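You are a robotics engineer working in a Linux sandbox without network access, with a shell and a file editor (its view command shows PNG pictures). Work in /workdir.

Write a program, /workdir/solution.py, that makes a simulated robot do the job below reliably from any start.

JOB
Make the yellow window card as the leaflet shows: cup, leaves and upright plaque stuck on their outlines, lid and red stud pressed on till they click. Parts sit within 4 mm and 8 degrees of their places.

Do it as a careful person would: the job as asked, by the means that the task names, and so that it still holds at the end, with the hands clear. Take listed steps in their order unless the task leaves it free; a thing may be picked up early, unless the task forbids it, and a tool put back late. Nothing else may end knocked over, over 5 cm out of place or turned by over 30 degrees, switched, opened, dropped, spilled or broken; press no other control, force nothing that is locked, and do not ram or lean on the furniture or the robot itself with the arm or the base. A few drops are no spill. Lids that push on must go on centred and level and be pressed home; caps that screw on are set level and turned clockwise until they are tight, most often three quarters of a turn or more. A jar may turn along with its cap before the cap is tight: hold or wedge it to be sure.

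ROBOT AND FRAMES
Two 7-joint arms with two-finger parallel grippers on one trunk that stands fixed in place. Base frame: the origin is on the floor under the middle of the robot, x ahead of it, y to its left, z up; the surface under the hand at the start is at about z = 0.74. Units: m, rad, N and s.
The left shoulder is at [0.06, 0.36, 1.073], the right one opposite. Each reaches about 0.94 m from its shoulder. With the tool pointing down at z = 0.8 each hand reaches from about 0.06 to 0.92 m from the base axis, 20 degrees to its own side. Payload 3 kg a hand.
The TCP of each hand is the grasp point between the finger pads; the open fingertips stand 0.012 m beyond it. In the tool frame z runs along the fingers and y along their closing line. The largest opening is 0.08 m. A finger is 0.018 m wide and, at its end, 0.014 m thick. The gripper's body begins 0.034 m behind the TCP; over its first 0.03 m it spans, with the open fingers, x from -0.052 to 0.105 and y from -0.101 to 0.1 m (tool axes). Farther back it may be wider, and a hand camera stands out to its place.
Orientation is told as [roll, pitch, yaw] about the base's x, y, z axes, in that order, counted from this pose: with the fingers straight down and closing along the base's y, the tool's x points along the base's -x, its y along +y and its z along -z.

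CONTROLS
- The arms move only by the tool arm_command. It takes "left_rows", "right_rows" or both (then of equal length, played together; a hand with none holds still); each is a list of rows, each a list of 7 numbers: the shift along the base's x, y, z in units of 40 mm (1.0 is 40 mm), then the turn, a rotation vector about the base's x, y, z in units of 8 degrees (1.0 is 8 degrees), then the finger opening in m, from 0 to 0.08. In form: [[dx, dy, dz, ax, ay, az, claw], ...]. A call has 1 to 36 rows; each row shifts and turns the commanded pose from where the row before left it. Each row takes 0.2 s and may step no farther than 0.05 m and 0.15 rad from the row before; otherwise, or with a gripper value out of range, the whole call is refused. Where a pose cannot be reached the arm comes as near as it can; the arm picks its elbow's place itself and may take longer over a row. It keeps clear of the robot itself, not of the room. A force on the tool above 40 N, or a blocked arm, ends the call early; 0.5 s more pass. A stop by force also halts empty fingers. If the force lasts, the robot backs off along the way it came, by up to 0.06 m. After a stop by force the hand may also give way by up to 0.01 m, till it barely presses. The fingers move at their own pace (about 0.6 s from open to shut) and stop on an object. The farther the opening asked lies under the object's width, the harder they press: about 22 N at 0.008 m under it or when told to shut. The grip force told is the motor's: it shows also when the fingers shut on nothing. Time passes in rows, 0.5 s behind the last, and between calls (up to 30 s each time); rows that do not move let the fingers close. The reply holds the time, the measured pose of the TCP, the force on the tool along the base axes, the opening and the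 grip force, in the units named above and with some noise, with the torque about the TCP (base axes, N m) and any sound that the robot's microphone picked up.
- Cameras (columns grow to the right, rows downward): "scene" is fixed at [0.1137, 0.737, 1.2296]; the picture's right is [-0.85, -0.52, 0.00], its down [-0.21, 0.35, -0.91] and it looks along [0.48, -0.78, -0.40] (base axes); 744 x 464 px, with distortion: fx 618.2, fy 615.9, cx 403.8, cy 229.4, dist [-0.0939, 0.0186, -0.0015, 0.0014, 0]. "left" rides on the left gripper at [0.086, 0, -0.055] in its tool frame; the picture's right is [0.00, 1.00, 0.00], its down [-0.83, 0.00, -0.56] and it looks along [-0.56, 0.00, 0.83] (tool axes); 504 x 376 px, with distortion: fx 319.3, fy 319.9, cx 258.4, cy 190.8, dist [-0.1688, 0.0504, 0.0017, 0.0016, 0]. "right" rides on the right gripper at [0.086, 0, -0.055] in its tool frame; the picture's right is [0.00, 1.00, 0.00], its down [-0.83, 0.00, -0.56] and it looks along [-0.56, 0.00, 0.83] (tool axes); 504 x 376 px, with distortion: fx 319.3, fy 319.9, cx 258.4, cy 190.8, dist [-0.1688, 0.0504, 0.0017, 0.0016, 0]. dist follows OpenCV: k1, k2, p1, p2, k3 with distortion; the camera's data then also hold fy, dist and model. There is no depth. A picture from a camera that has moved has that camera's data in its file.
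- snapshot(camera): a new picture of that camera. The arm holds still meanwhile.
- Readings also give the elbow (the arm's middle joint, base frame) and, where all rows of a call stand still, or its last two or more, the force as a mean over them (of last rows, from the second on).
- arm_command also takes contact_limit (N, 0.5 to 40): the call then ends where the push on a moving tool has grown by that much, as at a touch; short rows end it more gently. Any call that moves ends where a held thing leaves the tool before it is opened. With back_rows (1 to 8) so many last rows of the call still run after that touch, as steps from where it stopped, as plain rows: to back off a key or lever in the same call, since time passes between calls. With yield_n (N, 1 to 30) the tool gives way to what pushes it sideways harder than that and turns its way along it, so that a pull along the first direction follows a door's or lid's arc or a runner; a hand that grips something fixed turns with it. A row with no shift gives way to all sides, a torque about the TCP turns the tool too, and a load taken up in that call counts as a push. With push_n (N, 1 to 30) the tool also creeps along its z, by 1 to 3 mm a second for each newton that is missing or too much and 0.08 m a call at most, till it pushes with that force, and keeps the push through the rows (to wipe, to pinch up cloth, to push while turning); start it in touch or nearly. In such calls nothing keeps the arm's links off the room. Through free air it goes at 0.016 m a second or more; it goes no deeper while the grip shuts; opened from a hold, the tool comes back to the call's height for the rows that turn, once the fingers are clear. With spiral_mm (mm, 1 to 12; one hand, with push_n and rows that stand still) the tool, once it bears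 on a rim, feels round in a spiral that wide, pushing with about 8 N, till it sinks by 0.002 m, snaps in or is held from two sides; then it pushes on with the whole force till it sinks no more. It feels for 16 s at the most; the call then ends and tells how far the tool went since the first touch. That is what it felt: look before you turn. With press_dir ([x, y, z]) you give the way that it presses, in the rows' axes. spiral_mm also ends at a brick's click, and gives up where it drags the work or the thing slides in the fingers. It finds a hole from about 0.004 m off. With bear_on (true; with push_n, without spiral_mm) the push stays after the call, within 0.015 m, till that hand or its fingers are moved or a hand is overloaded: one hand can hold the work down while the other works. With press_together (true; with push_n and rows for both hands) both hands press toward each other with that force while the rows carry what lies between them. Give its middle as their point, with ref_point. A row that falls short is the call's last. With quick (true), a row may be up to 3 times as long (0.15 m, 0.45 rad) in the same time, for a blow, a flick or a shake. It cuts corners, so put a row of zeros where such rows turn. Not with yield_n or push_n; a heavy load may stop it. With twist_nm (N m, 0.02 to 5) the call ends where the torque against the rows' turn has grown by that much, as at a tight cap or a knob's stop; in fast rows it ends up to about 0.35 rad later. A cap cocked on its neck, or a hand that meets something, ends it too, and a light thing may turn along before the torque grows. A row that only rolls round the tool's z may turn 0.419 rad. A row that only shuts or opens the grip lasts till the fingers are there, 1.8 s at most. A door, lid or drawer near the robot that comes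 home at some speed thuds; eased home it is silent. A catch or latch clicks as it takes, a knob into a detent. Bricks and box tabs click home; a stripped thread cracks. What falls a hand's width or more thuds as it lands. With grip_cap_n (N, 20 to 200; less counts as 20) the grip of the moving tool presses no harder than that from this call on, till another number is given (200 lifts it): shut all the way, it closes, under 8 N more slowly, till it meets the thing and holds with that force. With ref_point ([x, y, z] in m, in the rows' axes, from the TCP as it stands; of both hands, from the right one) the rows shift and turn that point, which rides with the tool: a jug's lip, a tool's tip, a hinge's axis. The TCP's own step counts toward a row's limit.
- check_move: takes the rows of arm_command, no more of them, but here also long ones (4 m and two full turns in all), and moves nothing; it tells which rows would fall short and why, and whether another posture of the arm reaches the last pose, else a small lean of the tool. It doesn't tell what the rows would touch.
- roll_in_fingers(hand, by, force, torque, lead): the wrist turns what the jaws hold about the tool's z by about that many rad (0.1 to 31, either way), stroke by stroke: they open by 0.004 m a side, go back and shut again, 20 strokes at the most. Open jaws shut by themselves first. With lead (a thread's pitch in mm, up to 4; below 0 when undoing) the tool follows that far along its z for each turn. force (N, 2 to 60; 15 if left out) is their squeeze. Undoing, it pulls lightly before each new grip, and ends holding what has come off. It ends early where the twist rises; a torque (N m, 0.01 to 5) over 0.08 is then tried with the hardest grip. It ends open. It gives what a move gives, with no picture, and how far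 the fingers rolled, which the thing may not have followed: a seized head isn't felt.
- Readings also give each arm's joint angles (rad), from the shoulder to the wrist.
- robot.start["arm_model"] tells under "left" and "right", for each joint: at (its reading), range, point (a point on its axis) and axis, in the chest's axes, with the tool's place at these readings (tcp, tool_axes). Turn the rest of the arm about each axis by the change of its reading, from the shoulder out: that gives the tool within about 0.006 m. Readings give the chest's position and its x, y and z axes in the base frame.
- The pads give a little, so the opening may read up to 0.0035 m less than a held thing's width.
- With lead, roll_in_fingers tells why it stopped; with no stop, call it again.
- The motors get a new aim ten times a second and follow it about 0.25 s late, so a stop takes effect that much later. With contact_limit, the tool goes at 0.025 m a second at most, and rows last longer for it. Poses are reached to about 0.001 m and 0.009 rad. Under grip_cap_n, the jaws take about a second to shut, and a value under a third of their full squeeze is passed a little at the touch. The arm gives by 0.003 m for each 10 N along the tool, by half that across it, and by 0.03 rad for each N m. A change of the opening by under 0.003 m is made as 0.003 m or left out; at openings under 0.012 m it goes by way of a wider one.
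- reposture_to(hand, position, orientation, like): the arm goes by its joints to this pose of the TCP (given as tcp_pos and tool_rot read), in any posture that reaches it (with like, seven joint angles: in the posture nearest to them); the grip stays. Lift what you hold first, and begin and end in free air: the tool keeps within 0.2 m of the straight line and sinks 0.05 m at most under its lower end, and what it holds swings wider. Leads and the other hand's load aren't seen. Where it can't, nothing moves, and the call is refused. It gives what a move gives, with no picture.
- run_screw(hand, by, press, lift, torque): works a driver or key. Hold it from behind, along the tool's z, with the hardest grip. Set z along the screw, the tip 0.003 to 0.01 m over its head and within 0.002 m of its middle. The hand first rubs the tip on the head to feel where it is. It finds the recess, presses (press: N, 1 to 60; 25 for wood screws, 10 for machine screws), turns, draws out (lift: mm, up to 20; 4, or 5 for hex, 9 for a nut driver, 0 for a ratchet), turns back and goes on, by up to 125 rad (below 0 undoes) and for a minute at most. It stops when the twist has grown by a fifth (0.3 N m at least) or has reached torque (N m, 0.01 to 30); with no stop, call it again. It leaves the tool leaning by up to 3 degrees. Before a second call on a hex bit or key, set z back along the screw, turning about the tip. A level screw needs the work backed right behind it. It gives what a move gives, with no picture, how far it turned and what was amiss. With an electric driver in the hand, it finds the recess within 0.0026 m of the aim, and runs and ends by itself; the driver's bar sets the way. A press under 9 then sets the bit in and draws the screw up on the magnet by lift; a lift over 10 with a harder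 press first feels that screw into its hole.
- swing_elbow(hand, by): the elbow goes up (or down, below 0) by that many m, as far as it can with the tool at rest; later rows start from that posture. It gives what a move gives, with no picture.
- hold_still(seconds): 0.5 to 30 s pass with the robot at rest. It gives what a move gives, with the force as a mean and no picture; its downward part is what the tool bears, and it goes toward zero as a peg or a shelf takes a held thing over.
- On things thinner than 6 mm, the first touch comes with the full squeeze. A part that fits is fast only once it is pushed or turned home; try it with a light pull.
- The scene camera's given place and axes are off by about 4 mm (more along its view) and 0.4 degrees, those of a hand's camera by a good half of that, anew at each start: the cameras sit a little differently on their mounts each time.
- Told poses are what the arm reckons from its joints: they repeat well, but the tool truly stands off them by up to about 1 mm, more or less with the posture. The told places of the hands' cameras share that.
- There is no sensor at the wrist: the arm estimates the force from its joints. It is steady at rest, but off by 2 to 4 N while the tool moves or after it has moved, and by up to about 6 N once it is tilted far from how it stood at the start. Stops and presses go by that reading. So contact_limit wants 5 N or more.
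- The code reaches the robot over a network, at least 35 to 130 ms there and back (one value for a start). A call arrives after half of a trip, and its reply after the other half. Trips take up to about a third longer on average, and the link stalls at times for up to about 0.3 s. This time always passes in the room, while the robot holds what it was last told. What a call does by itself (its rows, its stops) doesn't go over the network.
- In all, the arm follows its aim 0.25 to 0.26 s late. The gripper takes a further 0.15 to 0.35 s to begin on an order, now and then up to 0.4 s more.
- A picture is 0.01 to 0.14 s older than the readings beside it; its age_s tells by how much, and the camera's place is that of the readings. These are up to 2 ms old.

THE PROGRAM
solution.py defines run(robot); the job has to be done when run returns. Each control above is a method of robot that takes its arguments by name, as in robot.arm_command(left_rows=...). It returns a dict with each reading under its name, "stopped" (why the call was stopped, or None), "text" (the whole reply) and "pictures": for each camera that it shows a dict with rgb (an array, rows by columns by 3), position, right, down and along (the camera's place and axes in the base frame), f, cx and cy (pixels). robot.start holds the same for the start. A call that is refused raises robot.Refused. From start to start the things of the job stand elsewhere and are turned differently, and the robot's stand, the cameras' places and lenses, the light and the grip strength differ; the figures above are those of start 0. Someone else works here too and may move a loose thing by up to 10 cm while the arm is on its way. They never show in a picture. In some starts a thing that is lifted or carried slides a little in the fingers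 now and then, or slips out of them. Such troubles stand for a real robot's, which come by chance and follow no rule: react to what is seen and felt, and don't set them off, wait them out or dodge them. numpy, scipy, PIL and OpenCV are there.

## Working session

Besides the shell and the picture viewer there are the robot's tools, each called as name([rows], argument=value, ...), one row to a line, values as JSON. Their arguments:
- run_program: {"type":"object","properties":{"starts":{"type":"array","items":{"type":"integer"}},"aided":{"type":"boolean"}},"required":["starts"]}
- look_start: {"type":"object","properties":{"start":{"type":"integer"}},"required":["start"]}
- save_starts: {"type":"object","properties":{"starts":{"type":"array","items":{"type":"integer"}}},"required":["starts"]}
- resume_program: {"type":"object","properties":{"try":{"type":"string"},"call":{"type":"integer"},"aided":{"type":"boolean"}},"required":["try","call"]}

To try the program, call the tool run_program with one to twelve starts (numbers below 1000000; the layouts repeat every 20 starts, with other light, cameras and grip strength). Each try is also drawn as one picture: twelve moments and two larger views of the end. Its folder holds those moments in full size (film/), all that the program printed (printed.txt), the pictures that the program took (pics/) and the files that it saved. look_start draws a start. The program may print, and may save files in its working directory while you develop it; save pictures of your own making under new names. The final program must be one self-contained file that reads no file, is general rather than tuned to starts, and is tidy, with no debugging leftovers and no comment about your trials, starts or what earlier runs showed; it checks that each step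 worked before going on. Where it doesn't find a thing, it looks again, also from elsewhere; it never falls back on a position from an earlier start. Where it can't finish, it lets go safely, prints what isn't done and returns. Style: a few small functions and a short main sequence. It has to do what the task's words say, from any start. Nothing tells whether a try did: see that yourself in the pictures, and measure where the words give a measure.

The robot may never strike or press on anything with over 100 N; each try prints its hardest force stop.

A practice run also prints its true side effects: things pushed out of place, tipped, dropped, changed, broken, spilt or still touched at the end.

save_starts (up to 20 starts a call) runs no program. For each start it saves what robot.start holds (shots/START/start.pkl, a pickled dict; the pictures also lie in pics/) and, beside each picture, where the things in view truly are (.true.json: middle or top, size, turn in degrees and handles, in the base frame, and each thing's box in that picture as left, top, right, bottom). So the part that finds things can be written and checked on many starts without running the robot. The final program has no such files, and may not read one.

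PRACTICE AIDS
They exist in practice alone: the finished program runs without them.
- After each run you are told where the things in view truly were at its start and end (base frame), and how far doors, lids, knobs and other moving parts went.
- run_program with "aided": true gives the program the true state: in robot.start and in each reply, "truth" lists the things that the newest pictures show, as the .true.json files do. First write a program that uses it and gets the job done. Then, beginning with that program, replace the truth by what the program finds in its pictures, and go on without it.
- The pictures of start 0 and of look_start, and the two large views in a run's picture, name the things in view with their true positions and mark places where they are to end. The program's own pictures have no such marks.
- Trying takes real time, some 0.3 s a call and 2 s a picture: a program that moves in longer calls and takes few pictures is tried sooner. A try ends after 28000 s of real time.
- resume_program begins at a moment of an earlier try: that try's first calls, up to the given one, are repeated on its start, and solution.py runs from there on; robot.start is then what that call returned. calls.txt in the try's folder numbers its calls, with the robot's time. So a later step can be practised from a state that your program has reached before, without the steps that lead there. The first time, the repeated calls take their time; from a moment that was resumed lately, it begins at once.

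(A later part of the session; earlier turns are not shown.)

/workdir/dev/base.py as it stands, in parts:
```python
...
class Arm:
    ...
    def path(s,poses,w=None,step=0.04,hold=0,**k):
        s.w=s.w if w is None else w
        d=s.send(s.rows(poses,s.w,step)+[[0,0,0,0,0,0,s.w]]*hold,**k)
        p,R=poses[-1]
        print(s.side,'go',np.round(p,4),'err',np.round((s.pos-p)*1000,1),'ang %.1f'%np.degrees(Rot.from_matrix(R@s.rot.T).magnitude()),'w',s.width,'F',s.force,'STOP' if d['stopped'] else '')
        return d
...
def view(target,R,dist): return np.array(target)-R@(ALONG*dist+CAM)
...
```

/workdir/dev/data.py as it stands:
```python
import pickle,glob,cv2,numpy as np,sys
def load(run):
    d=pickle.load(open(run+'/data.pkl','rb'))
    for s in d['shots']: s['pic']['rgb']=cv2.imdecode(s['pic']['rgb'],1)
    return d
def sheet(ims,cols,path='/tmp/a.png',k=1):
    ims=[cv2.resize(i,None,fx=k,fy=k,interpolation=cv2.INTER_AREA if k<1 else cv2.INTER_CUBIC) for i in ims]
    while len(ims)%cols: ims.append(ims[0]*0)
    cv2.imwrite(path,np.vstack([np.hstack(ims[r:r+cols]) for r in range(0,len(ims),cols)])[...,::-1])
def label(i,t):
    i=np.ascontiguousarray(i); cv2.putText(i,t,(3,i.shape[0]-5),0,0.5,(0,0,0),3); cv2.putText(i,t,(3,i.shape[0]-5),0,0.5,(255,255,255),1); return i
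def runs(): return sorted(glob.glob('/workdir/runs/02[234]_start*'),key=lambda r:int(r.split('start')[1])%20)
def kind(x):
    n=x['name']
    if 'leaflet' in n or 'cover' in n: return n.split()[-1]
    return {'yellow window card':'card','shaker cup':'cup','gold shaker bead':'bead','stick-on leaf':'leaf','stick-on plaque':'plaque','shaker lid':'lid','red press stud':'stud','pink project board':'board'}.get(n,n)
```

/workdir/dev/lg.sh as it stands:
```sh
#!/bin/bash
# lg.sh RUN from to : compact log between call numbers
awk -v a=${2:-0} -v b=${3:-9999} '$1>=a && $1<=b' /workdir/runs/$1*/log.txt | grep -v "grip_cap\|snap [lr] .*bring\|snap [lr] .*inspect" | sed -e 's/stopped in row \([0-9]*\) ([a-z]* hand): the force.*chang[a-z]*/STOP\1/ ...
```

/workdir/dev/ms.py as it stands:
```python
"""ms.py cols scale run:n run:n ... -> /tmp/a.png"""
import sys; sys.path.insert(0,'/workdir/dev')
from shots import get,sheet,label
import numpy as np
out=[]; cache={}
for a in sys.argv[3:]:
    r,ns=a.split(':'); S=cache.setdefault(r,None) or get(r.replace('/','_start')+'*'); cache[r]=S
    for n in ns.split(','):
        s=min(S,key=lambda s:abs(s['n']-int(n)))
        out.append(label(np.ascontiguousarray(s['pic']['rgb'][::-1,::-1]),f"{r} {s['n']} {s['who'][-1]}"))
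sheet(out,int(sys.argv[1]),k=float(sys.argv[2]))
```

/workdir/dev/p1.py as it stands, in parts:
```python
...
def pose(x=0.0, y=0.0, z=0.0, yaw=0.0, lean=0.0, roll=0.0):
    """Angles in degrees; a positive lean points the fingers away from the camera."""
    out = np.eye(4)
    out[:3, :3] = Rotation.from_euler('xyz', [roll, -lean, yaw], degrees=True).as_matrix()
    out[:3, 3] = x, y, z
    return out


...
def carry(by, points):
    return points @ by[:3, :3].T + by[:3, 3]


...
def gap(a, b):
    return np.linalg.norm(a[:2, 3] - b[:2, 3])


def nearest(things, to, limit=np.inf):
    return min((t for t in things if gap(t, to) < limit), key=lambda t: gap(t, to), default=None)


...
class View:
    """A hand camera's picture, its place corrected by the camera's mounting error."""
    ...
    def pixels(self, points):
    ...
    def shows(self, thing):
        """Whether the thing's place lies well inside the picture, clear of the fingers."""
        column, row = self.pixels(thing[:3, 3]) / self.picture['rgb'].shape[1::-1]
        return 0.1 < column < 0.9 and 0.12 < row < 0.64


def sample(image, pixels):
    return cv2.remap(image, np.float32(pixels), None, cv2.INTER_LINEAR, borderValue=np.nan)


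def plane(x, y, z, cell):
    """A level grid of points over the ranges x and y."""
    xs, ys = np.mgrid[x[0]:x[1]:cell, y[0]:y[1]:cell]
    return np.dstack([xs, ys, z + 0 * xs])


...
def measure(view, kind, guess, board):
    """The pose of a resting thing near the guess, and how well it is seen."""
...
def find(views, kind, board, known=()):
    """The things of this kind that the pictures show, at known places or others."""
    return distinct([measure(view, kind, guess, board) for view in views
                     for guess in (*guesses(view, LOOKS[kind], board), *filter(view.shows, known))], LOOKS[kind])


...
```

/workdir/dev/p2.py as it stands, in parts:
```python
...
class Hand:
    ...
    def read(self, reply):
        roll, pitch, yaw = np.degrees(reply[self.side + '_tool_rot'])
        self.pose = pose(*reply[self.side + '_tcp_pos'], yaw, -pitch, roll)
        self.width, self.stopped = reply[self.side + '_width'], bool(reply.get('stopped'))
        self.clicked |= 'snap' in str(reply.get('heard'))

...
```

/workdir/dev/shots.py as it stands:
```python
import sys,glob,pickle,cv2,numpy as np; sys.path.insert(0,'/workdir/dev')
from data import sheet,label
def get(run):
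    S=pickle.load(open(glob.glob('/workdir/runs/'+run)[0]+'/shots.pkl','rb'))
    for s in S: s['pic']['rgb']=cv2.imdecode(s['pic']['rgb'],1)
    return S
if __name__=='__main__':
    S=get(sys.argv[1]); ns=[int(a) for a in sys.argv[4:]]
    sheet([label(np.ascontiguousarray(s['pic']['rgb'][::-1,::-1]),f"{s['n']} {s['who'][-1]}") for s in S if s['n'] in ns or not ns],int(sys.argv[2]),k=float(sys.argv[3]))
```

run_program(starts=[204,208,209,210,211,212,213,214,215,216,217,218], aided=true)

```text
start 204: the program ran to its end; ended at 218 s after 136 calls; force stops 0; side effects: none; picture: runs/038_start204/film.png
truly, at the start (base frame, m): yellow window card middle [0.627, -0.004, 0.754], turned -179.0 degrees; shaker cup middle [0.796, 0.257, 0.758], turned -56.0 degrees; gold shaker bead middle [0.504, 0.15, 0.754], turned -20.0 degrees; gold shaker bead middle [0.531, -0.086, 0.754], turned -65.0 degrees; gold shaker bead middle [0.524, 0.014, 0.754], turned 69.0 degrees; stick-on leaf middle [0.73, -0.235, 0.761], turned -90.0 degrees; stick-on leaf middle [0.73, -0.305, 0.761], turned -90.0 degrees; stick-on plaque middle [0.65, -0.27, 0.761], turned -90.0 degrees; shaker lid middle [0.724, 0.356, 0.755], turned 121.0 degrees; red press stud middle [0.707, -0.387, 0.755], turned -74.0 degrees; yellow window card cover middle [0.726, 0.007, 0.76], turned to 11.0 degrees (shut 180.0, open 0.0); pink project board middle [0.64, -0.035, 0.749], turned -90.0 degrees; window card leaflet middle [0.964, 0.006, 0.873], turned -88.0 degrees
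truly, at the end (base frame, m): yellow window card middle [0.627, -0.003, 0.754], turned -179.0 degrees; shaker cup middle [0.628, -0.033, 0.759], turned -56.0 degrees; gold shaker bead middle [0.639, -0.033, 0.759], turned -19.0 degrees; gold shaker bead middle [0.619, -0.043, 0.759], turned -64.0 degrees; gold shaker bead middle [0.619, -0.024, 0.759], turned 70.0 degrees; stick-on leaf middle [0.73, -0.235, 0.761], turned -90.0 degrees; stick-on leaf middle [0.73, -0.305, 0.761], turned -90.0 degrees; stick-on plaque middle [0.65, -0.27, 0.761], turned -90.0 degrees; shaker lid middle [0.724, 0.356, 0.755], turned 121.0 degrees; red press stud middle [0.707, -0.387, 0.755], turned -74.0 degrees
truly, parts that move: yellow window card cover turns from 180 (shut) to 0 (open) degrees: 11 at the start, 11 to 11 on the way, 11 at the end
Not done: beads, lid, fold, stud, first leaf, second leaf, plaque (no bead is in sight).

start 208: the program ran to its end; ended at 593 s after 410 calls; force stops 0; side effects: none; picture: runs/038_start208/film.png
truly, at the start (base frame, m): yellow window card middle [0.562, -0.042, 0.754], turned 167.0 degrees; shaker cup middle [0.52, 0.113, 0.758], turned -131.0 degrees; gold shaker bead middle [0.536, 0.289, 0.754], turned 139.0 degrees; gold shaker bead middle [0.646, 0.089, 0.754], turned 58.0 degrees; gold shaker bead middle [0.736, 0.323, 0.754], turned -89.0 degrees; stick-on leaf middle [0.68, -0.235, 0.761], turned -90.0 degrees; stick-on leaf middle [0.68, -0.305, 0.761], turned -90.0 degrees; stick-on plaque middle [0.6, -0.27, 0.761], turned -90.0 degrees; shaker lid middle [0.614, 0.336, 0.755], turned -104.0 degrees; red press stud middle [0.566, -0.207, 0.755], turned 137.0 degrees; window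 card leaflet middle [0.888, 0.047, 0.873], turned -97.0 degrees; yellow window card cover middle [0.661, -0.057, 0.76], turned to 11.0 degrees (shut 180.0, open 0.0); pink project board middle [0.59, -0.035, 0.749], turned -90.0 degrees
truly, at the end (base frame, m): yellow window card middle [0.624, -0.037, 0.754], turned -91.0 degrees; shaker cup middle [0.654, -0.037, 0.76], turned -32.0 degrees; gold shaker bead middle [0.665, -0.041, 0.759], turned -122.0 degrees; gold shaker bead middle [0.653, -0.025, 0.759], turned 129.0 degrees; gold shaker bead middle [0.646, -0.045, 0.759], turned 10.0 degrees; stick-on leaf middle [0.68, -0.235, 0.761], turned -90.0 degrees; stick-on leaf middle [0.622, -0.201, 0.752], turned -90.0 degrees; stick-on plaque middle [0.6, -0.27, 0.761], turned -90.0 degrees; shaker lid middle [0.654, -0.037, 0.766], turned -5.0 degrees; red press stud middle [0.603, -0.074, 0.758], turned -132.0 degrees
truly, parts that move: yellow window card cover turns from 180 (shut) to 0 (open) degrees: 11 at the start, 10.9 to 180.1 on the way, 179.7 at the end
Not done: first leaf, second leaf, plaque (the leaf cannot be picked up).

start 209: the program ran to its end; ended at 521 s after 351 calls; force stops 0; side effects: none; picture: runs/038_start209/film.png
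truly, at the start (base frame, m): yellow window card middle [0.659, 0.022, 0.754], turned 99.0 degrees; shaker cup middle [0.688, 0.387, 0.758], turned 73.0 degrees; gold shaker bead middle [0.682, 0.163, 0.754], turned -54.0 degrees; gold shaker bead middle [0.629, 0.391, 0.754], turned 101.0 degrees; gold shaker bead middle [0.556, 0.388, 0.754], turned 138.0 degrees; stick-on leaf middle [0.68, -0.185, 0.761], turned -90.0 degrees; stick-on leaf middle [0.68, -0.255, 0.761], turned -90.0 degrees; stick-on plaque middle [0.6, -0.22, 0.761], turned -90.0 degrees; shaker lid middle [0.486, 0.168, 0.755], turned 123.0 degrees; red press stud middle [0.478, 0.072, 0.755], turned -57.0 degrees; yellow window card cover middle [0.683, -0.075, 0.76], turned to 11.0 degrees (shut 180.0, open 0.0); pink project board middle [0.59, 0.015, 0.749], turned -90.0 degrees
truly, at the end (base frame, m): yellow window card middle [0.624, -0.034, 0.754], turned -89.0 degrees; shaker cup middle [0.653, -0.032, 0.76], turned -115.0 degrees; gold shaker bead middle [0.646, -0.04, 0.759], turned 119.0 degrees; gold shaker bead middle [0.654, -0.021, 0.759], turned -88.0 degrees; gold shaker bead middle [0.663, -0.036, 0.759], turned -40.0 degrees; stick-on leaf middle [0.598, -0.017, 0.756], turned 56.0 degrees; stick-on leaf middle [0.593, -0.049, 0.756], turned -55.0 degrees; stick-on plaque middle [0.562, -0.034, 0.756], turned -89.0 degrees; shaker lid middle [0.653, -0.032, 0.765], turned -66.0 degrees; red press stud middle [0.604, -0.071, 0.758], turned 34.0 degrees
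truly, parts that move: yellow window card cover turns from 180 (shut) to 0 (open) degrees: 11 at the start, 11 to 180.1 on the way, 179.7 at the end
The card is made.

start 210: the program ran to its end; ended at 722 s after 492 calls; force stops 0; side effects: none; picture: runs/038_start210/film.png
truly, at the start (base frame, m): yellow window card middle [0.698, -0.067, 0.754], turned -116.0 degrees; shaker cup middle [0.54, 0.175, 0.758], turned -106.0 degrees; gold shaker bead middle [0.6, 0.06, 0.754], turned -36.0 degrees; gold shaker bead middle [0.682, 0.265, 0.754], turned -131.0 degrees; gold shaker bead middle [0.737, 0.162, 0.754], turned 37.0 degrees; stick-on leaf middle [0.78, -0.185, 0.761], turned -90.0 degrees; stick-on leaf middle [0.78, -0.255, 0.761], turned -90.0 degrees; stick-on plaque middle [0.7, -0.22, 0.761], turned -90.0 degrees; shaker lid middle [0.821, 0.219, 0.755], turned 81.0 degrees; red press stud middle [0.843, -0.124, 0.755], turned -78.0 degrees; pink project board middle [0.69, 0.015, 0.749], turned -90.0 degrees; yellow window card cover middle [0.734, 0.025, 0.76], turned to 11.0 degrees (shut 180.0, open 0.0)
truly, at the end (base frame, m): yellow window card middle [0.624, -0.034, 0.754], turned -89.0 degrees; shaker cup middle [0.654, -0.034, 0.76], turned -71.0 degrees; gold shaker bead middle [0.653, -0.023, 0.759], turned -2.0 degrees; gold shaker bead middle [0.665, -0.04, 0.759], turned -153.0 degrees; gold shaker bead middle [0.646, -0.043, 0.759], turned 43.0 degrees; stick-on leaf middle [0.661, -0.159, 0.752], turned 0.0 degrees; stick-on leaf middle [0.702, -0.301, 0.752], turned -90.0 degrees; stick-on plaque middle [0.7, -0.22, 0.761], turned -90.0 degrees; shaker lid middle [0.654, -0.034, 0.766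], turned 116.0 degrees; red press stud middle [0.605, -0.071, 0.758], turned 26.0 degrees
truly, parts that move: yellow window card cover turns from 180 (shut) to 0 (open) degrees: 11 at the start, 10.9 to 180.1 on the way, 179.7 at the end
Not done: first leaf, second leaf, plaque (the leaf cannot be picked up).

start 211: the program ran to its end; ended at 220 s after 136 calls; force stops 0; side effects: none; picture: runs/038_start211/film.png
truly, at the start (base frame, m): yellow window card middle [0.577, -0.082, 0.754], turned -158.0 degrees; shaker cup middle [0.692, 0.106, 0.758], turned -53.0 degrees; gold shaker bead middle [0.805, 0.28, 0.754], turned -160.0 degrees; gold shaker bead middle [0.584, 0.23, 0.754], turned 148.0 degrees; gold shaker bead middle [0.538, 0.048, 0.754], turned -154.0 degrees; stick-on leaf middle [0.78, -0.235, 0.761], turned -90.0 degrees; stick-on leaf middle [0.78, -0.305, 0.761], turned -90.0 degrees; stick-on plaque middle [0.7, -0.27, 0.761], turned -90.0 degrees; shaker lid middle [0.603, 0.317, 0.755], turned 24.0 degrees; red press stud middle [0.582, 0.065, 0.755], turned 153.0 degrees; yellow window card cover middle [0.665, -0.037, 0.76], turned to 11.0 degrees (shut 180.0, open 0.0); pink project board middle [0.69, -0.035, 0.749], turned -90.0 degrees
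truly, at the end (base frame, m): yellow window card middle [0.576, -0.082, 0.754], turned -158.0 degrees; shaker cup middle [0.587, -0.11, 0.76], turned -51.0 degrees; gold shaker bead middle [0.597, -0.106, 0.759], turned 151.0 degrees; gold shaker bead middle [0.581, -0.121, 0.768], turned -152.0 degrees; stick-on leaf middle [0.78, -0.235, 0.761], turned -90.0 degrees; stick-on leaf middle [0.78, -0.305, 0.761], turned -90.0 degrees; stick-on plaque middle [0.7, -0.27, 0.761], turned -90.0 degrees; shaker lid middle [0.603, 0.317, 0.755], turned 24.0 degrees; red press stud middle [0.582, 0.065, 0.755], turned 153.0 degrees
truly, parts that move: yellow window card cover turns from 180 (shut) to 0 (open) degrees: 11 at the start, 10.9 to 11 on the way, 10.9 at the end
Not done: beads, lid, fold, stud, first leaf, second leaf, plaque (no bead is in sight).

start 212: the program ran to its end; ended at 631 s after 440 calls; force stops 0; side effects: none; picture: runs/038_start212/film.png
truly, at the start (base frame, m): yellow window card middle [0.67, -0.135, 0.754], turned -90.0 degrees; shaker cup middle [0.616, 0.076, 0.758], turned -79.0 degrees; gold shaker bead middle [0.684, 0.087, 0.756], turned -132.0 degrees; gold shaker bead middle [0.533, 0.176, 0.754], turned -29.0 degrees; gold shaker bead middle [0.768, -0.094, 0.754], turned 36.0 degrees; stick-on leaf middle [0.73, -0.285, 0.761], turned -90.0 degrees; stick-on leaf middle [0.73, -0.355, 0.761], turned -90.0 degrees; stick-on plaque middle [0.65, -0.32, 0.761], turned -90.0 degrees; shaker lid middle [0.771, 0.075, 0.755], turned -43.0 degrees; red press stud middle [0.568, -0.082, 0.755], turned -99.0 degrees; yellow window card cover middle [0.661, -0.036, 0.76], turned to 11.0 degrees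 (shut 180.0, open 0.0); pink project board middle [0.64, -0.085, 0.749], turned -90.0 degrees
truly, at the end (base frame, m): yellow window card middle [0.625, -0.039, 0.754], turned -90.0 degrees; shaker cup middle [0.655, -0.039, 0.759], turned -79.0 degrees; gold shaker bead middle [0.652, -0.027, 0.759], turned -134.0 degrees; gold shaker bead middle [0.666, -0.039, 0.759], turned -29.0 degrees; gold shaker bead middle [0.648, -0.045, 0.759], turned 35.0 degrees; stick-on leaf middle [0.712, -0.18, 0.752], turned -90.0 degrees; stick-on leaf middle [0.651, -0.24, 0.752], turned -90.0 degrees; stick-on plaque middle [0.65, -0.32, 0.761], turned -90.0 degrees; shaker lid middle [0.655, -0.039, 0.766], turned -53.0 degrees; red press stud middle [0.605, -0.076, 0.758], turned -10.0 degrees
truly, parts that move: yellow window card cover turns from 180 (shut) to 0 (open) degrees: 11 at the start, 11 to 180.1 on the way, 179.7 at the end
Not done: first leaf, second leaf, plaque (the leaf cannot be picked up).

start 213: the program ran to its end; ended at 580 s after 426 calls; force stops 0; side effects: none; picture: runs/038_start213/film.png
truly, at the start (base frame, m): yellow window card middle [0.668, 0.103, 0.754], turned 100.0 degrees; shaker cup middle [0.649, 0.382, 0.758], turned 176.0 degrees; gold shaker bead middle [0.535, 0.147, 0.754], turned -14.0 degrees; gold shaker bead middle [0.751, 0.232, 0.754], turned -85.0 degrees; gold shaker bead middle [0.508, 0.274, 0.754], turned 2.0 degrees; stick-on leaf middle [0.73, -0.185, 0.761], turned -90.0 degrees; stick-on leaf middle [0.73, -0.255, 0.761], turned -90.0 degrees; stick-on plaque middle [0.65, -0.22, 0.761], turned -90.0 degrees; shaker lid middle [0.548, 0.339, 0.755], turned -167.0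 degrees; red press stud middle [0.629, -0.098, 0.755], turned -156.0 degrees; yellow window card cover middle [0.694, 0.007, 0.76], turned to 11.0 degrees (shut 180.0, open 0.0); pink project board middle [0.64, 0.015, 0.749], turned -90.0 degrees; window card leaflet middle [0.975, -0.004, 0.873], turned -95.0 degrees
truly, at the end (base frame, m): yellow window card middle [0.623, -0.033, 0.754], turned -89.0 degrees; shaker cup middle [0.653, -0.033, 0.759], turned -34.0 degrees; gold shaker bead middle [0.647, -0.04, 0.759], turned 146.0 degrees; gold shaker bead middle [0.652, -0.022, 0.759], turned 86.0 degrees; gold shaker bead middle [0.663, -0.037, 0.759], turned 170.0 degrees; stick-on leaf middle [0.669, -0.141, 0.752], turned -90.0 degrees; stick-on leaf middle [0.671, -0.3, 0.752], turned -91.0 degrees; stick-on plaque middle [0.65, -0.22, 0.761], turned -90.0 degrees; shaker lid middle [0.652, -0.033, 0.766], turned 4.0 degrees; red press stud middle [0.603, -0.07, 0.758], turned -68.0 degrees
truly, parts that move: yellow window card cover turns from 180 (shut) to 0 (open) degrees: 11 at the start, 11 to 180.1 on the way, 179.7 at the end
Not done: first leaf, second leaf, plaque (the leaf cannot be picked up).

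start 214: the program ran to its end; ended at 549 s after 398 calls; force stops 0; side effects: none; picture: runs/038_start214/film.png
truly, at the start (base frame, m): yellow window card middle [0.663, -0.042, 0.754], turned -21.0 degrees; shaker cup middle [0.677, 0.384, 0.758], turned 174.0 degrees; gold shaker bead middle [0.66, 0.256, 0.754], turned 8.0 degrees; gold shaker bead middle [0.532, 0.364, 0.754], turned -153.0 degrees; gold shaker bead middle [0.515, 0.275, 0.754], turned -112.0 degrees; stick-on leaf middle [0.68, -0.185, 0.761], turned -90.0 degrees; stick-on leaf middle [0.68, -0.255, 0.761], turned -90.0 degrees; stick-on plaque middle [0.6, -0.22, 0.761], turned -90.0 degrees; shaker lid middle [0.723, 0.278, 0.755], turned -88.0 degrees; red press stud middle [0.709, -0.19, 0.755], turned 101.0 degrees; yellow window card cover middle [0.567, -0.014, 0.76], turned to 11.0 degrees (shut 180.0, open 0.0); pink project board middle [0.59, 0.015, 0.749], turned -90.0 degrees; window card leaflet middle [0.922, -0.097, 0.873], turned -86.0 degrees
truly, at the end (base frame, m): yellow window card middle [0.624, -0.034, 0.754], turned -89.0 degrees; shaker cup middle [0.654, -0.033, 0.76], turned 105.0 degrees; gold shaker bead middle [0.654, -0.023, 0.759], turned -60.0 degrees; gold shaker bead middle [0.643, -0.035, 0.759], turned 139.0 degrees; gold shaker bead middle [0.659, -0.04, 0.759], turned -179.0 degrees; stick-on leaf middle [0.62, -0.159, 0.752], turned -70.0 degrees; stick-on leaf middle [0.622, -0.3, 0.752], turned -90.0 degrees; stick-on plaque middle [0.6, -0.22, 0.761], turned -90.0 degrees; shaker lid middle [0.654, -0.033, 0.766], turned -157.0 degrees; red press stud middle [0.604, -0.071, 0.758], turned -167.0 degrees
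truly, parts that move: yellow window card cover turns from 180 (shut) to 0 (open) degrees: 11 at the start, 11 to 180.1 on the way, 179.7 at the end
Not done: first leaf, second leaf, plaque (the leaf cannot be picked up).

start 215: the program ran to its end; ended at 603 s after 425 calls; force stops 0; side effects: none; picture: runs/038_start215/film.png
truly, at the start (base frame, m): yellow window card middle [0.713, 0.079, 0.754], turned 38.0 degrees; shaker cup middle [0.756, 0.252, 0.76], turned -105.0 degrees; gold shaker bead middle [0.845, 0.223, 0.754], turned 159.0 degrees; gold shaker bead middle [0.726, 0.371, 0.754], turned 9.0 degrees; gold shaker bead middle [0.871, 0.026, 0.744], turned -65.0 degrees; stick-on leaf middle [0.78, -0.185, 0.761], turned -90.0 degrees; stick-on leaf middle [0.78, -0.255, 0.761], turned -90.0 degrees; stick-on plaque middle [0.7, -0.22, 0.761], turned -90.0 degrees; shaker lid middle [0.585, 0.16, 0.755], turned 180.0 degrees; red press stud middle [0.603, -0.243, 0.755], turned -40.0 degrees; yellow window card cover middle [0.641, 0.011, 0.76], turned to 11.0 degrees (shut 180.0, open 0.0); pink project board middle [0.69, 0.015, 0.749], turned -90.0 degrees
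truly, at the end (base frame, m): yellow window card middle [0.622, -0.034, 0.754], turned -90.0 degrees; shaker cup middle [0.652, -0.034, 0.759], turned 125.0 degrees; gold shaker bead middle [0.653, -0.022, 0.759], turned 29.0 degrees; gold shaker bead middle [0.643, -0.037, 0.759], turned -121.0 degrees; gold shaker bead middle [0.662, -0.038, 0.759], turned 4.0 degrees; stick-on leaf middle [0.662, -0.159, 0.752], turned -90.0 degrees; stick-on leaf middle [0.702, -0.3, 0.752], turned -90.0 degrees; stick-on plaque middle [0.7, -0.22, 0.761], turned -90.0 degrees; shaker lid middle [0.652, -0.034, 0.766], turned 50.0 degrees; red press stud middle [0.603, -0.071, 0.758], turned 51.0 degrees
truly, parts that move: yellow window card cover turns from 180 (shut) to 0 (open) degrees: 11 at the start, 10.9 to 180.1 on the way, 179.7 at the end
Not done: first leaf, second leaf, plaque (the leaf cannot be picked up).

start 216: the program ran to its end; ended at 590 s after 425 calls; force stops 0; side effects: none; picture: runs/038_start216/film.png
truly, at the start (base frame, m): yellow window card middle [0.58, 0.003, 0.754], turned 120.0 degrees; shaker cup middle [0.767, 0.386, 0.758], turned -80.0 degrees; gold shaker bead middle [0.763, 0.241, 0.754], turned 94.0 degrees; gold shaker bead middle [0.706, 0.386, 0.754], turned -45.0 degrees; gold shaker bead middle [0.643, 0.14, 0.754], turned -94.0 degrees; stick-on leaf middle [0.73, -0.185, 0.761], turned -90.0 degrees; stick-on leaf middle [0.73, -0.255, 0.761], turned -90.0 degrees; stick-on plaque middle [0.65, -0.22, 0.761], turned -90.0 degrees; shaker lid middle [0.665, 0.298, 0.755], turned -174.0 degrees; red press stud middle [0.495, -0.247, 0.755], turned -148.0 degrees; yellow window card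 cover middle [0.637, -0.079, 0.76], turned to 11.0 degrees (shut 180.0, open 0.0); pink project board middle [0.64, 0.015, 0.749], turned -90.0 degrees
truly, at the end (base frame, m): yellow window card middle [0.622, -0.033, 0.754], turned -88.0 degrees; shaker cup middle [0.652, -0.032, 0.76], turned 72.0 degrees; gold shaker bead middle [0.642, -0.04, 0.759], turned -113.0 degrees; gold shaker bead middle [0.653, -0.021, 0.759], turned 106.0 degrees; gold shaker bead middle [0.663, -0.037, 0.759], turned 57.0 degrees; stick-on leaf middle [0.672, -0.139, 0.752], turned -90.0 degrees; stick-on leaf middle [0.67, -0.3, 0.752], turned -91.0 degrees; stick-on plaque middle [0.65, -0.22, 0.761], turned -90.0 degrees; shaker lid middle [0.651, -0.032, 0.766], turned -22.0 degrees; red press stud middle [0.603, -0.071, 0.758], turned -56.0 degrees
truly, parts that move: yellow window card cover turns from 180 (shut) to 0 (open) degrees: 11 at the start, 10.7 to 180.1 on the way, 179.7 at the end
Not done: first leaf, second leaf, plaque (the leaf cannot be picked up).

start 217: the program ran to its end; ended at 586 s after 404 calls; force stops 0; side effects: none; picture: runs/038_start217/film.png
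truly, at the start (base frame, m): yellow window card middle [0.493, 0.051, 0.754], turned 114.0 degrees; shaker cup middle [0.732, 0.421, 0.758], turned -67.0 degrees; gold shaker bead middle [0.589, 0.402, 0.754], turned 174.0 degrees; gold shaker bead middle [0.549, 0.192, 0.754], turned -114.0 degrees; gold shaker bead middle [0.471, 0.205, 0.754], turned -34.0 degrees; stick-on leaf middle [0.68, -0.135, 0.761], turned -90.0 degrees; stick-on leaf middle [0.68, -0.205, 0.761], turned -90.0 degrees; stick-on plaque middle [0.6, -0.17, 0.761], turned -90.0 degrees; shaker lid middle [0.699, 0.056, 0.755], turned -111.0 degrees; red press stud middle [0.49, -0.22, 0.755], turned 93.0 degrees; yellow window card cover middle [0.542, -0.036, 0.76], turned to 11.0 degrees (shut 180.0, open 0.0); pink project board middle [0.59, 0.065, 0.749], turned -90.0 degrees
truly, at the end (base frame, m): yellow window card middle [0.621, -0.029, 0.754], turned -90.0 degrees; shaker cup middle [0.651, -0.029, 0.759], turned 94.0 degrees; gold shaker bead middle [0.661, -0.035, 0.759], turned -25.0 degrees; gold shaker bead middle [0.641, -0.036, 0.759], turned 46.0 degrees; gold shaker bead middle [0.652, -0.018, 0.759], turned 126.0 degrees; stick-on leaf middle [0.68, -0.135, 0.761], turned -90.0 degrees; stick-on leaf middle [0.682, -0.279, 0.752], turned -90.0 degrees; stick-on plaque middle [0.6, -0.17, 0.761], turned -90.0 degrees; shaker lid middle [0.651, -0.029, 0.766], turned 50.0 degrees; red press stud middle [0.601, -0.066, 0.758], turned -174.0 degrees; pink project board middle [0.59, 0.065, 0.749], turned -90.0 degrees
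truly, parts that move: yellow window card cover turns from 180 (shut) to 0 (open) degrees: 11 at the start, 11 to 180.1 on the way, 179.7 at the end
Not done: first leaf, second leaf, plaque (the leaf cannot be picked up).

start 218: the program ran to its end; ended at 584 s after 427 calls; force stops 0; side effects: none; picture: runs/038_start218/film.png
truly, at the start (base frame, m): yellow window card middle [0.651, 0.028, 0.754], turned 178.0 degrees; shaker cup middle [0.506, 0.077, 0.758], turned -155.0 degrees; gold shaker bead middle [0.517, 0.24, 0.754], turned -57.0 degrees; gold shaker bead middle [0.621, 0.456, 0.754], turned -148.0 degrees; gold shaker bead middle [0.516, -0.019, 0.754], turned -51.0 degrees; stick-on leaf middle [0.73, -0.135, 0.761], turned -90.0 degrees; stick-on leaf middle [0.73, -0.205, 0.761], turned -90.0 degrees; stick-on plaque middle [0.65, -0.17, 0.761], turned -90.0 degrees; shaker lid middle [0.779, 0.237, 0.755], turned -174.0 degrees; red press stud middle [0.592, -0.094, 0.755], turned -26.0 degrees; pink project board middle [0.64, 0.065, 0.749], turned -90.0 degrees; yellow window card cover middle [0.75, 0.033, 0.76], turned to 11.0 degrees (shut 180.0, open 0.0)
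truly, at the end (base frame, m): yellow window card middle [0.623, -0.03, 0.754], turned -89.0 degrees; shaker cup middle [0.652, -0.03, 0.759], turned -64.0 degrees; gold shaker bead middle [0.646, -0.039, 0.759], turned 47.0 degrees; gold shaker bead middle [0.664, -0.033, 0.759], turned -57.0 degrees; gold shaker bead middle [0.652, -0.022, 0.759], turned 41.0 degrees; stick-on leaf middle [0.591, -0.221, 0.752], turned -90.0 degrees; stick-on leaf middle [0.67, -0.241, 0.752], turned -90.0 degrees; stick-on plaque middle [0.65, -0.17, 0.761], turned -90.0 degrees; shaker lid middle [0.652, -0.029, 0.766], turned -82.0 degrees; red press stud middle [0.604, -0.068, 0.758], turned 66.0 degrees
truly, parts that move: yellow window card cover turns from 180 (shut) to 0 (open) degrees: 11 at the start, 11 to 180.1 on the way, 179.7 at the end
Not done: first leaf, second leaf, plaque (the leaf cannot be picked up).
```

```bash
cd /workdir; dev/lg.sh 038_start211 40 103 | cut -c1-190; dev/lg.sh 038_start204 0 103 | grep inspect;  dev/lg.sh 038_start208 205 250 | grep -v "^[0-9]*  *[lr] \|snap"; python dev/ms.py 4 0.8 038/204:101 038/211:59,80,101
```

```text
40   snap l fill_cup/pick
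42   snap l pick/grasp
44     l c8 z 0.766 w 0.0314 F [0.8, -2.0, 0.4]  
46 grasp True left bead [584.3 231.0 750.0][0 0 0] grip [ 0. -0.  0.] 
48 check_hold True bead [0.5, 0.62, 0.2] [0.3 0.1 -16.2][0 0.2 0] Terr[1.5 0.6 -0.1] yaw151.0 tilt1
48 track_card True 0.85 [576.7 -81.8 752.1][-157.9 0.7 -0.1] Terr[-0.2 0.2 2.1] yaw-158.0
50 check_hold True bead [0.55, 0.6, 0.1] [0.1 0.3 -16.6][0 0.9 0] Terr[1.9 0.6 -0.4] yaw151.0 tilt1
50 track_card True 0.5 [577.0 -81.4 751.8][-157.9 0.5 0] Terr[0 0.6 1.8] yaw-158.0
52     l c6 z 0.7805 w 0.0141 F [2.4, -0.8, 1.0] STOP8  
59 track_card True 0.87 [576.8 -81.8 752.1][-158.0 0.7 0] Terr[-0.2 0.2 2.1] yaw-158.0
59 inspect bead 0.72 [-10.7 0.2 0.1][-150.0 0 0]Terr[-0.4 0.7 1.9] yaw151.0
61   snap l fill_cup/pick
63   snap l pick/grasp
65     l c8 z 0.766 w 0.0322 F [1.6, -1.3, 0.4]  
67 grasp True left bead [804.8 281.0 749.9][0 0 0] grip [ 0. -0.  0.] 
69 check_hold True bead [0.62, 0.62, 0.17] [1.0 -0.1 -16.1][0 -0.3 0] Terr[2.0 1.1 -0.6] yaw-157.0 tilt1
69 track_card True 0.89 [576.8 -81.8 752.3][-158.0 0.7 0] Terr[-0.2 0.2 2.3] yaw-158.0
71 check_hold True bead [0.47, 0.47, 0.25] [0.8 -0.1 -16.5][0 -0.4 0] Terr[2.2 1.0 -0.8] yaw-157.0 tilt1
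71 track_card True 0.43 [577.0 -81.5 752.0][-158.0 0.5 0] Terr[0 0.5 2.0] yaw-158.0
73     l c6 z 0.7798 w 0.0144 F [0.4, -1.6, 1.2] STOP8  
80 track_card True 0.92 [576.0 -81.2 752.0][-158.0 0.6 0.1] Terr[-0.9 0.8 2.0] yaw-158.0
80 inspect bead 0.93 [-10.5 0 0.1][-150.0 0 0]Terr[-0.4 0.4 1.9] yaw151.0
83   snap r fill_cup/pick
85   snap r pick/grasp
87     r c8 z 0.7662 w 0.0318 F [-1.2, 1.0, 1.7]  
89 grasp True right bead [537.8 47.9 750.0][0 0 0] grip [ 0. -0.  0.] 
91 check_hold True bead [0.57, 0.65, 0.2] [0.7 -0.3 -15.8][0 -0.2 0] Terr[0.1 0.2 0.7] yaw-152.0 tilt1
91 track_card True 0.87 [575.9 -81.9 751.8][-157.9 0.5 0.1] Terr[-1.1 0.1 1.8] yaw-158.0
93 check_hold True bead [0.42, 0.47, 0.07] [0.9 -0.4 -16.2][0 0 0] Terr[0.7 -0.7 -0.5] yaw-152.0
93 track_card True 0.43 [576.1 -82.0 751.5][-157.9 0.3 0.1] Terr[-0.9 0 1.5] yaw-158.0
95     r c6 z 0.7796 w 0.0144 F [-1.7, 0.3, 1.5] STOP7 
102 track_card True 0.92 [574.9 -81.9 751.8][-157.7 0.4 0.2] Terr[-1.1 0.1 1.8] yaw-158.0
102 inspect bead 0.82 [-10.4 0.4 0][150.0 0 0]Terr[-1.5 -0.6 1.7] yaw151.0 [4.6 10.4 -0.1][60.0 0 0]Terr[6.4 -0.5 1.7] yaw-157.0
31 inspect cup 1.0 [0.4 -0.3 -0.2][179.0 0 -0.2]Terr[-0.9 0.2 1.4] yaw-56.0
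38 inspect cup 1.0 [0.5 -0.4 -0.2][179.1 0 -0.1]Terr[-0.7 0.2 1.2] yaw-56.0
59 inspect bead 0.93 [-11.4 -0.1 0][-150.0 0 0]Terr[0 0.2 1.0] yaw-19.0
81 inspect bead 0.9 [-11.1 0.1 0][-180.0 0 0]Terr[-0.7 0.1 1.0] yaw-19.0 [8.1 -9.2 -0.1][-60.0 0 0]Terr[-0.1 0.1 1.1] yaw70.0
102 inspect bead 0.88 [-11.0 0.1 0][-180.0 0 0]Terr[-0.7 0.4 0.9] yaw-19.0 [8.0 -9.2 -0.1][-30.0 0 0]Terr[0 0.2 1.0] yaw70.0
210 grasp True right leaf [681.0 -304.2 759.2][90.0 0 0] grip [-90.  -0.   0.] SPARE
219 set_aside [620.0 -200.0 750.0][0 0 0]
227 grasp True right leaf [617.5 -199.4 754.3][90.0 0 0] grip [-90.  -0.   0.] SPARE
236 set_aside [620.0 -200.0 750.0][0 0 0]
244 grasp True right leaf [618.8 -200.0 754.3][90.4 0 0] grip [-90.  -0.   0.] SPARE
```

View /tmp/a.png

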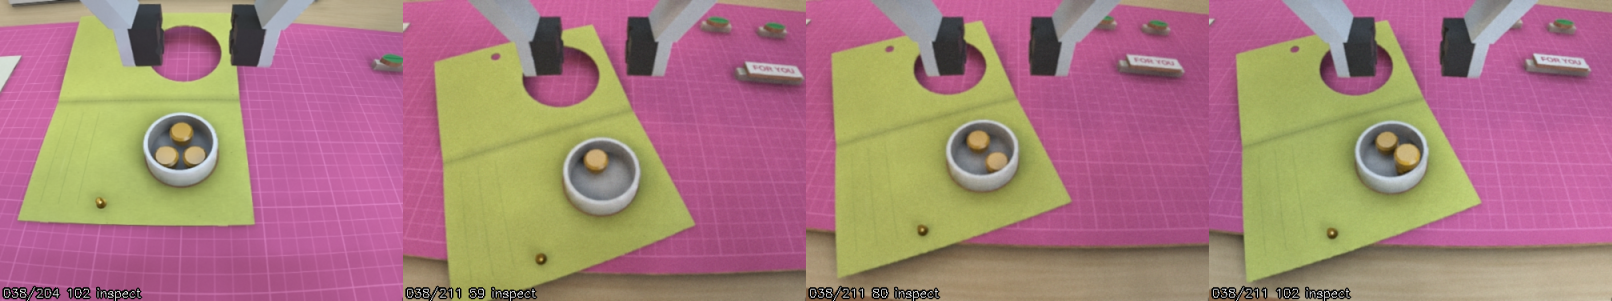

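```bash
cd /workdir; cat > /tmp/bc.py <<'EOF'
import sys,glob,pickle,os; sys.path.insert(0,'/workdir/dev')
from shots import get
exec(open('/workdir/dev/p1.py').read())
np.set_printoptions(precision=2,suppress=True,linewidth=200)
def beads_in(view, floor, mode):
    grid = plane((-0.024, 0.0241), (-0.024, 0.0241), 0.006, 0.001)
    px=view.pixels(carry(floor, grid))
    gold = np.nan_to_num(sample(view.colour['gold'], px)) if mode==0 else np.float32(sample(view.tone['warm'], px)>mode)
    gold[np.hypot(grid[...,0],grid[...,1])>0.023]=0
    disc = np.float32(cv2.getStructuringElement(cv2.MORPH_ELLIPSE, (17, 17)))
    beads = []
    while True:
        cover = cv2.filter2D(gold, -1, disc / disc.sum(),borderType=cv2.BORDER_CONSTANT)
        at = np.unravel_index(cover.argmax(), cover.shape)
        beads.append((floor@pose(*grid[at][:2]),cover.max()))
        if len(beads)>3: break
        gold[np.linalg.norm(grid - grid[at], axis=2) < 0.009] = 0
    return beads
if not os.path.exists('/tmp/bc.pkl'):
    A=[]
    for d in sorted(glob.glob('/workdir/runs/03[5-8]*')):
        A+=[(d[-12:],s) for s in get(d.split('/')[-1]) if s['who']==['fill_cup','inspect']]
    pickle.dump(A,open('/tmp/bc.pkl','wb'))
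A=pickle.load(open('/tmp/bc.pkl','rb'))
for mode in (0,0.08,0.12):
  lo=[];hi=[];er=[]
  for d,s in A:
        T=s['truth']; cup=[x for x in T if x['name']=='shaker cup'][0]
        tb=[x for x in T if 'bead' in x['name'] and np.linalg.norm(np.array(x['centre'][:2])-cup['centre'][:2])<.02]
        v=View(s['pic'],s['mount']); floor=measure(v,'card',s['card'],s['board'])[0]@pose(0,.03,.0043)
        r=beads_in(v,floor,mode); n=len(tb)
        odd=any(x['tilt']>20 or x['centre'][2]>.762 for x in tb)
        if odd:
            if mode==0: print(d,s['n'],n,[round(float(c),2) for _,c in r])
            continue
        lo.append(r[n-1][1]); hi.append(r[n][1]); er+=[1000*min(np.linalg.norm(b[:2,3]-x['centre'][:2]) for x in tb) for b,_ in r[:n]]
  print(mode,len(lo),np.sort(lo)[:5],np.sort(hi)[-5:],np.mean(er),np.sort(er)[-4:])
EOF
python /tmp/bc.py
```

```text
036_start201 56 1 [0.86, 0.0, 0.0, 0.0]
036_start201 75 2 [0.91, 0.81, 0.03, 0.0]
036_start201 95 3 [0.81, 0.75, 0.3, 0.02]
036_start203 79 2 [0.96, 0.74, 0.04, 0.0]
036_start207 75 2 [1.0, 0.68, 0.18, 0.17]
036_start207 94 3 [1.0, 0.83, 0.74, 0.19]
038_start211 102 3 [0.59, 0.53, 0.1, 0.02]
038_start215 80 2 [0.94, 0.94, 0.0, 0.0]
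038_start215 101 3 [0.97, 0.96, 0.92, 0.03]
0 60 [0.05 0.14 0.19 0.2  0.21] [0.09 0.11 0.12 0.14 0.14] 1.5173856375238866 [7.63 8.35 8.47 9.36]
0.08 60 [0.66 0.77 0.79 0.81 0.83] [0.15 0.17 0.19 0.25 0.38] 1.0370923334091378 [3.02 3.23 3.31 6.28]
0.12 60 [0.56 0.56 0.68 0.7  0.71] [0.08 0.1  0.12 0.22 0.46] 1.0127066463456194 [2.67 2.78 3.3  8.09]
```

```bash
cd /workdir; cat > /tmp/bc2.py <<'EOF'
import sys,glob,pickle,os; sys.path.insert(0,'/workdir/dev')
from shots import get
exec(open('/workdir/dev/p1.py').read())
np.set_printoptions(precision=2,suppress=True,linewidth=200)
for d in sorted(glob.glob('/workdir/runs/03[78]*')):
    o={}
    for s in get(d.split('/')[-1]):
        if s['who'][-1] not in('inspect','survey','pick','grasp') or s['n']>104: continue
        v=View(s['pic'],s['mount']); hsv=cv2.cvtColor(cv2.blur(s['pic']['rgb'],(3,3)).astype(np.float32)/255,cv2.COLOR_RGB2HSV)
        cup=[x for x in s['truth'] if x['name']=='shaker cup']
        for x in s['truth']:
            if 'bead' in x['name'] and v.shows(pose(*x['centre'])):
                inc=bool(cup) and np.linalg.norm(np.array(x['centre'][:2])-cup[0]['centre'][:2])<.02
                c,r=v.pixels(np.array(x['centre'])+[0,0,.004]).round().astype(int)
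                o.setdefault(inc,[]).append(hsv[r,c])
    print(d[-12:],*[(k,np.percentile(v,[0,50,100],axis=0).T[:2].ravel()) for k,v in o.items()])
EOF
python /tmp/bc2.py | sed 's/array//g'
```

```text
037_start201 (np.False_, ([39.59, 41.65, 44.9 ,  0.34,  0.69,  0.74])) (np.True_, ([37.6 , 41.69, 45.45,  0.28,  0.4 ,  0.56]))
037_start202 (np.False_, ([39.82, 40.98, 42.3 ,  0.51,  0.68,  0.74])) (np.True_, ([37.41, 38.53, 42.69,  0.41,  0.5 ,  0.78]))
037_start203 (np.False_, ([40.75, 41.89, 42.96,  0.46,  0.73,  0.8 ])) (np.True_, ([39.62, 40.19, 41.12,  0.48,  0.5 ,  0.62]))
037_start205 (np.False_, ([36.38, 38.74, 39.75,  0.51,  0.74,  0.8 ])) (np.True_, ([35.62, 36.9 , 38.46,  0.57,  0.64,  0.71]))
037_start206 (np.False_, ([38.53, 40.31, 41.89,  0.46,  0.72,  0.78])) (np.True_, ([38.79, 39.54, 40.15,  0.55,  0.64,  0.67]))
037_start207 (np.False_, ([38.57, 40.38, 41.67,  0.44,  0.73,  0.76])) (np.True_, ([37.84, 39.69, 40.87,  0.51,  0.6 ,  0.7 ]))
038_start204 (np.False_, ([37.33, 42.09, 45.32,  0.31,  0.7 ,  0.8 ])) (np.True_, ([36.87, 41.57, 43.74,  0.29,  0.42,  0.57]))
038_start208 (np.False_, ([40.57, 42.14, 43.53,  0.5 ,  0.72,  0.77])) (np.True_, ([39.75, 40.62, 41.11,  0.41,  0.44,  0.57]))
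038_start209 (np.False_, ([39.84, 41.35, 42.35,  0.57,  0.74,  0.79])) (np.True_, ([38.3 , 39.43, 40.68,  0.53,  0.58,  0.67]))
038_start210 (np.False_, ([40.76, 42.04, 43.74,  0.38,  0.7 ,  0.76])) (np.True_, ([39.61, 41.54, 42.33,  0.5 ,  0.52,  0.64]))
038_start211 (np.False_, ([39.21, 41.38, 43.64,  0.39,  0.72,  0.79])) (np.True_, ([37.18, 39.31, 43.76,  0.36,  0.4 ,  0.68]))
038_start212 (np.False_, ([38.27, 40.  , 42.86,  0.52,  0.71,  0.76])) (np.True_, ([38.67, 40.41, 42.28,  0.61,  0.64,  0.81]))
038_start213 (np.False_, ([37.22, 40.25, 43.3 ,  0.45,  0.72,  0.78])) (np.True_, ([38.  , 38.27, 38.31,  0.5 ,  0.51,  0.53]))
038_start214 (np.False_, ([40.38, 42.54, 43.45,  0.5 ,  0.73,  0.77])) (np.True_, ([40.85, 41.5 , 42.78,  0.61,  0.65,  0.69]))
038_start215 (np.False_, ([40.38, 40.94, 41.62,  0.66,  0.73,  0.74])) (np.True_, ([38.69, 40.5 , 40.78,  0.53,  0.65,  0.76]))
038_start216 (np.False_, ([39.29, 41.36, 42.73,  0.44,  0.72,  0.81])) (np.True_, ([37.18, 37.76, 39.6 ,  0.39,  0.4 ,  0.56]))
038_start217 (np.False_, ([42.86, 43.45, 44.33,  0.41,  0.7 ,  0.76])) (np.True_, ([41.12, 41.62, 42.56,  0.4 ,  0.42,  0.46]))
038_start218 (np.False_, ([39.79, 42.61, 43.64,  0.43,  0.71,  0.76])) (np.True_, ([40.56, 40.62, 41.95,  0.5 ,  0.59,  0.62]))
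```

```bash
cd /workdir; cat > dev/reg.py <<'EOF'
"""reg.py 'run glob' kinds [python to exec after p1] : misses / false finds on stored shots"""
import sys,glob,pickle,os; sys.path.insert(0,'/workdir/dev')
from shots import get
from multiprocessing import Pool
exec(open('/workdir/dev/p1.py').read()); cv2.setNumThreads(1)
if len(sys.argv)>3: exec(sys.argv[3])
np.set_printoptions(precision=1,suppress=True,linewidth=200)
NAMES={'cup':'shaker cup','bead':'gold shaker bead','leaf':'stick-on leaf','plaque':'stick-on plaque','lid':'shaker lid','stud':'red press stud'}
def job(d):
    out=[]
    for s in get(d.split('/')[-1]):
        if s['who'][-1] not in('survey','pick','grasp') or s['board'] is None: continue
        v=View(s['pic'],s['mount']); T=s['truth']; cup=[pose(*x['centre']) for x in T if x['name'] in ('shaker cup','shaker lid')]
        for k in sys.argv[2].split(','):
            tr=[pose(*x['centre'][:2],x['centre'][2]-x['size'][2]/2) for x in T if x['name']==NAMES[k]]
            F=find([v],k,s['board']); tag=f"{d[-12:].replace('_start','/')}:{s['n']}"
            for t in tr:
                if (k=='bead' or k=='cup') and len([c for c in cup if 0<gap(c,t)<.02])>0: continue
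                f=nearest(F,t,.012); px=v.pixels(t[:3,3]); mid=abs(px[0]-252)<40 and np.linalg.norm(t[:2,3]-s['pose'][:2,3])<.03
                if f is None and v.shows(t): out.append((k,'MISS target' if mid and s['who'][-1]!='survey' else 'miss',tag))
                elif f is not None: out.append((k,'near' if mid and s['who'][-1]=='grasp' else 'ok',(f-t)[:3,3]*1000))
            for f in F:
                if nearest(tr,f,.012) is None and nearest(cup,f,.028) is None: out.append((k,'FALSE',tag+str(f[:3,3].round(2).tolist()).replace(' ','')))
    return out
R={}
for o in Pool(os.cpu_count()).map(job,sorted(glob.glob('/workdir/runs/'+sys.argv[1]))):
    for k,w,x in o: R.setdefault((k,w),[]).append(x)
for (k,w),x in sorted(R.items()):
    print(k,w,len(x),*( (np.mean(x,0),np.std(x,0),np.abs(x).max(0)) if w in('ok','near') else x[::max(1,len(x)//6)][:7]))
EOF
nproc; time python dev/reg.py '03[78]*' bead;  python dev/reg.py '03[78]*' bead "COLOURS['gold']=(39,11,0.28,1)"
```

```text
2
bead FALSE 3 037/203:238[0.6,-0.03,0.75] 038/210:15[0.74,0.06,0.75] 038/215:198[0.79,-0.19,0.75]
bead near 55 [0.  0.3 0.5] [0.7 0.5 0.3] [2.3 1.6 1.3]
bead ok 134 [0.1 0.1 0.5] [0.9 0.8 0.3] [3.3 3.6 1.5]
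bead FALSE 87 037/202:61[0.91,0.23,0.74] 037/206:262[0.83,0.02,0.75] 038/209:217[0.8,-0.15,0.74] 038/212:268[0.83,-0.2,0.74] 038/212:421[0.87,-0.32,0.74] 038/215:270[0.87,-0.09,0.74] 038/216:154[0.79,0.06,0.75]
bead near 55 [0.  0.3 0.5] [0.7 0.5 0.3] [2.3 1.6 1.3]
bead ok 130 [0.2 0.  0.4] [1.3 1.  0.9] [9.7 5.7 9.5]
real	0m21.095s
user	0m37.989s
sys	0m0.783s
```

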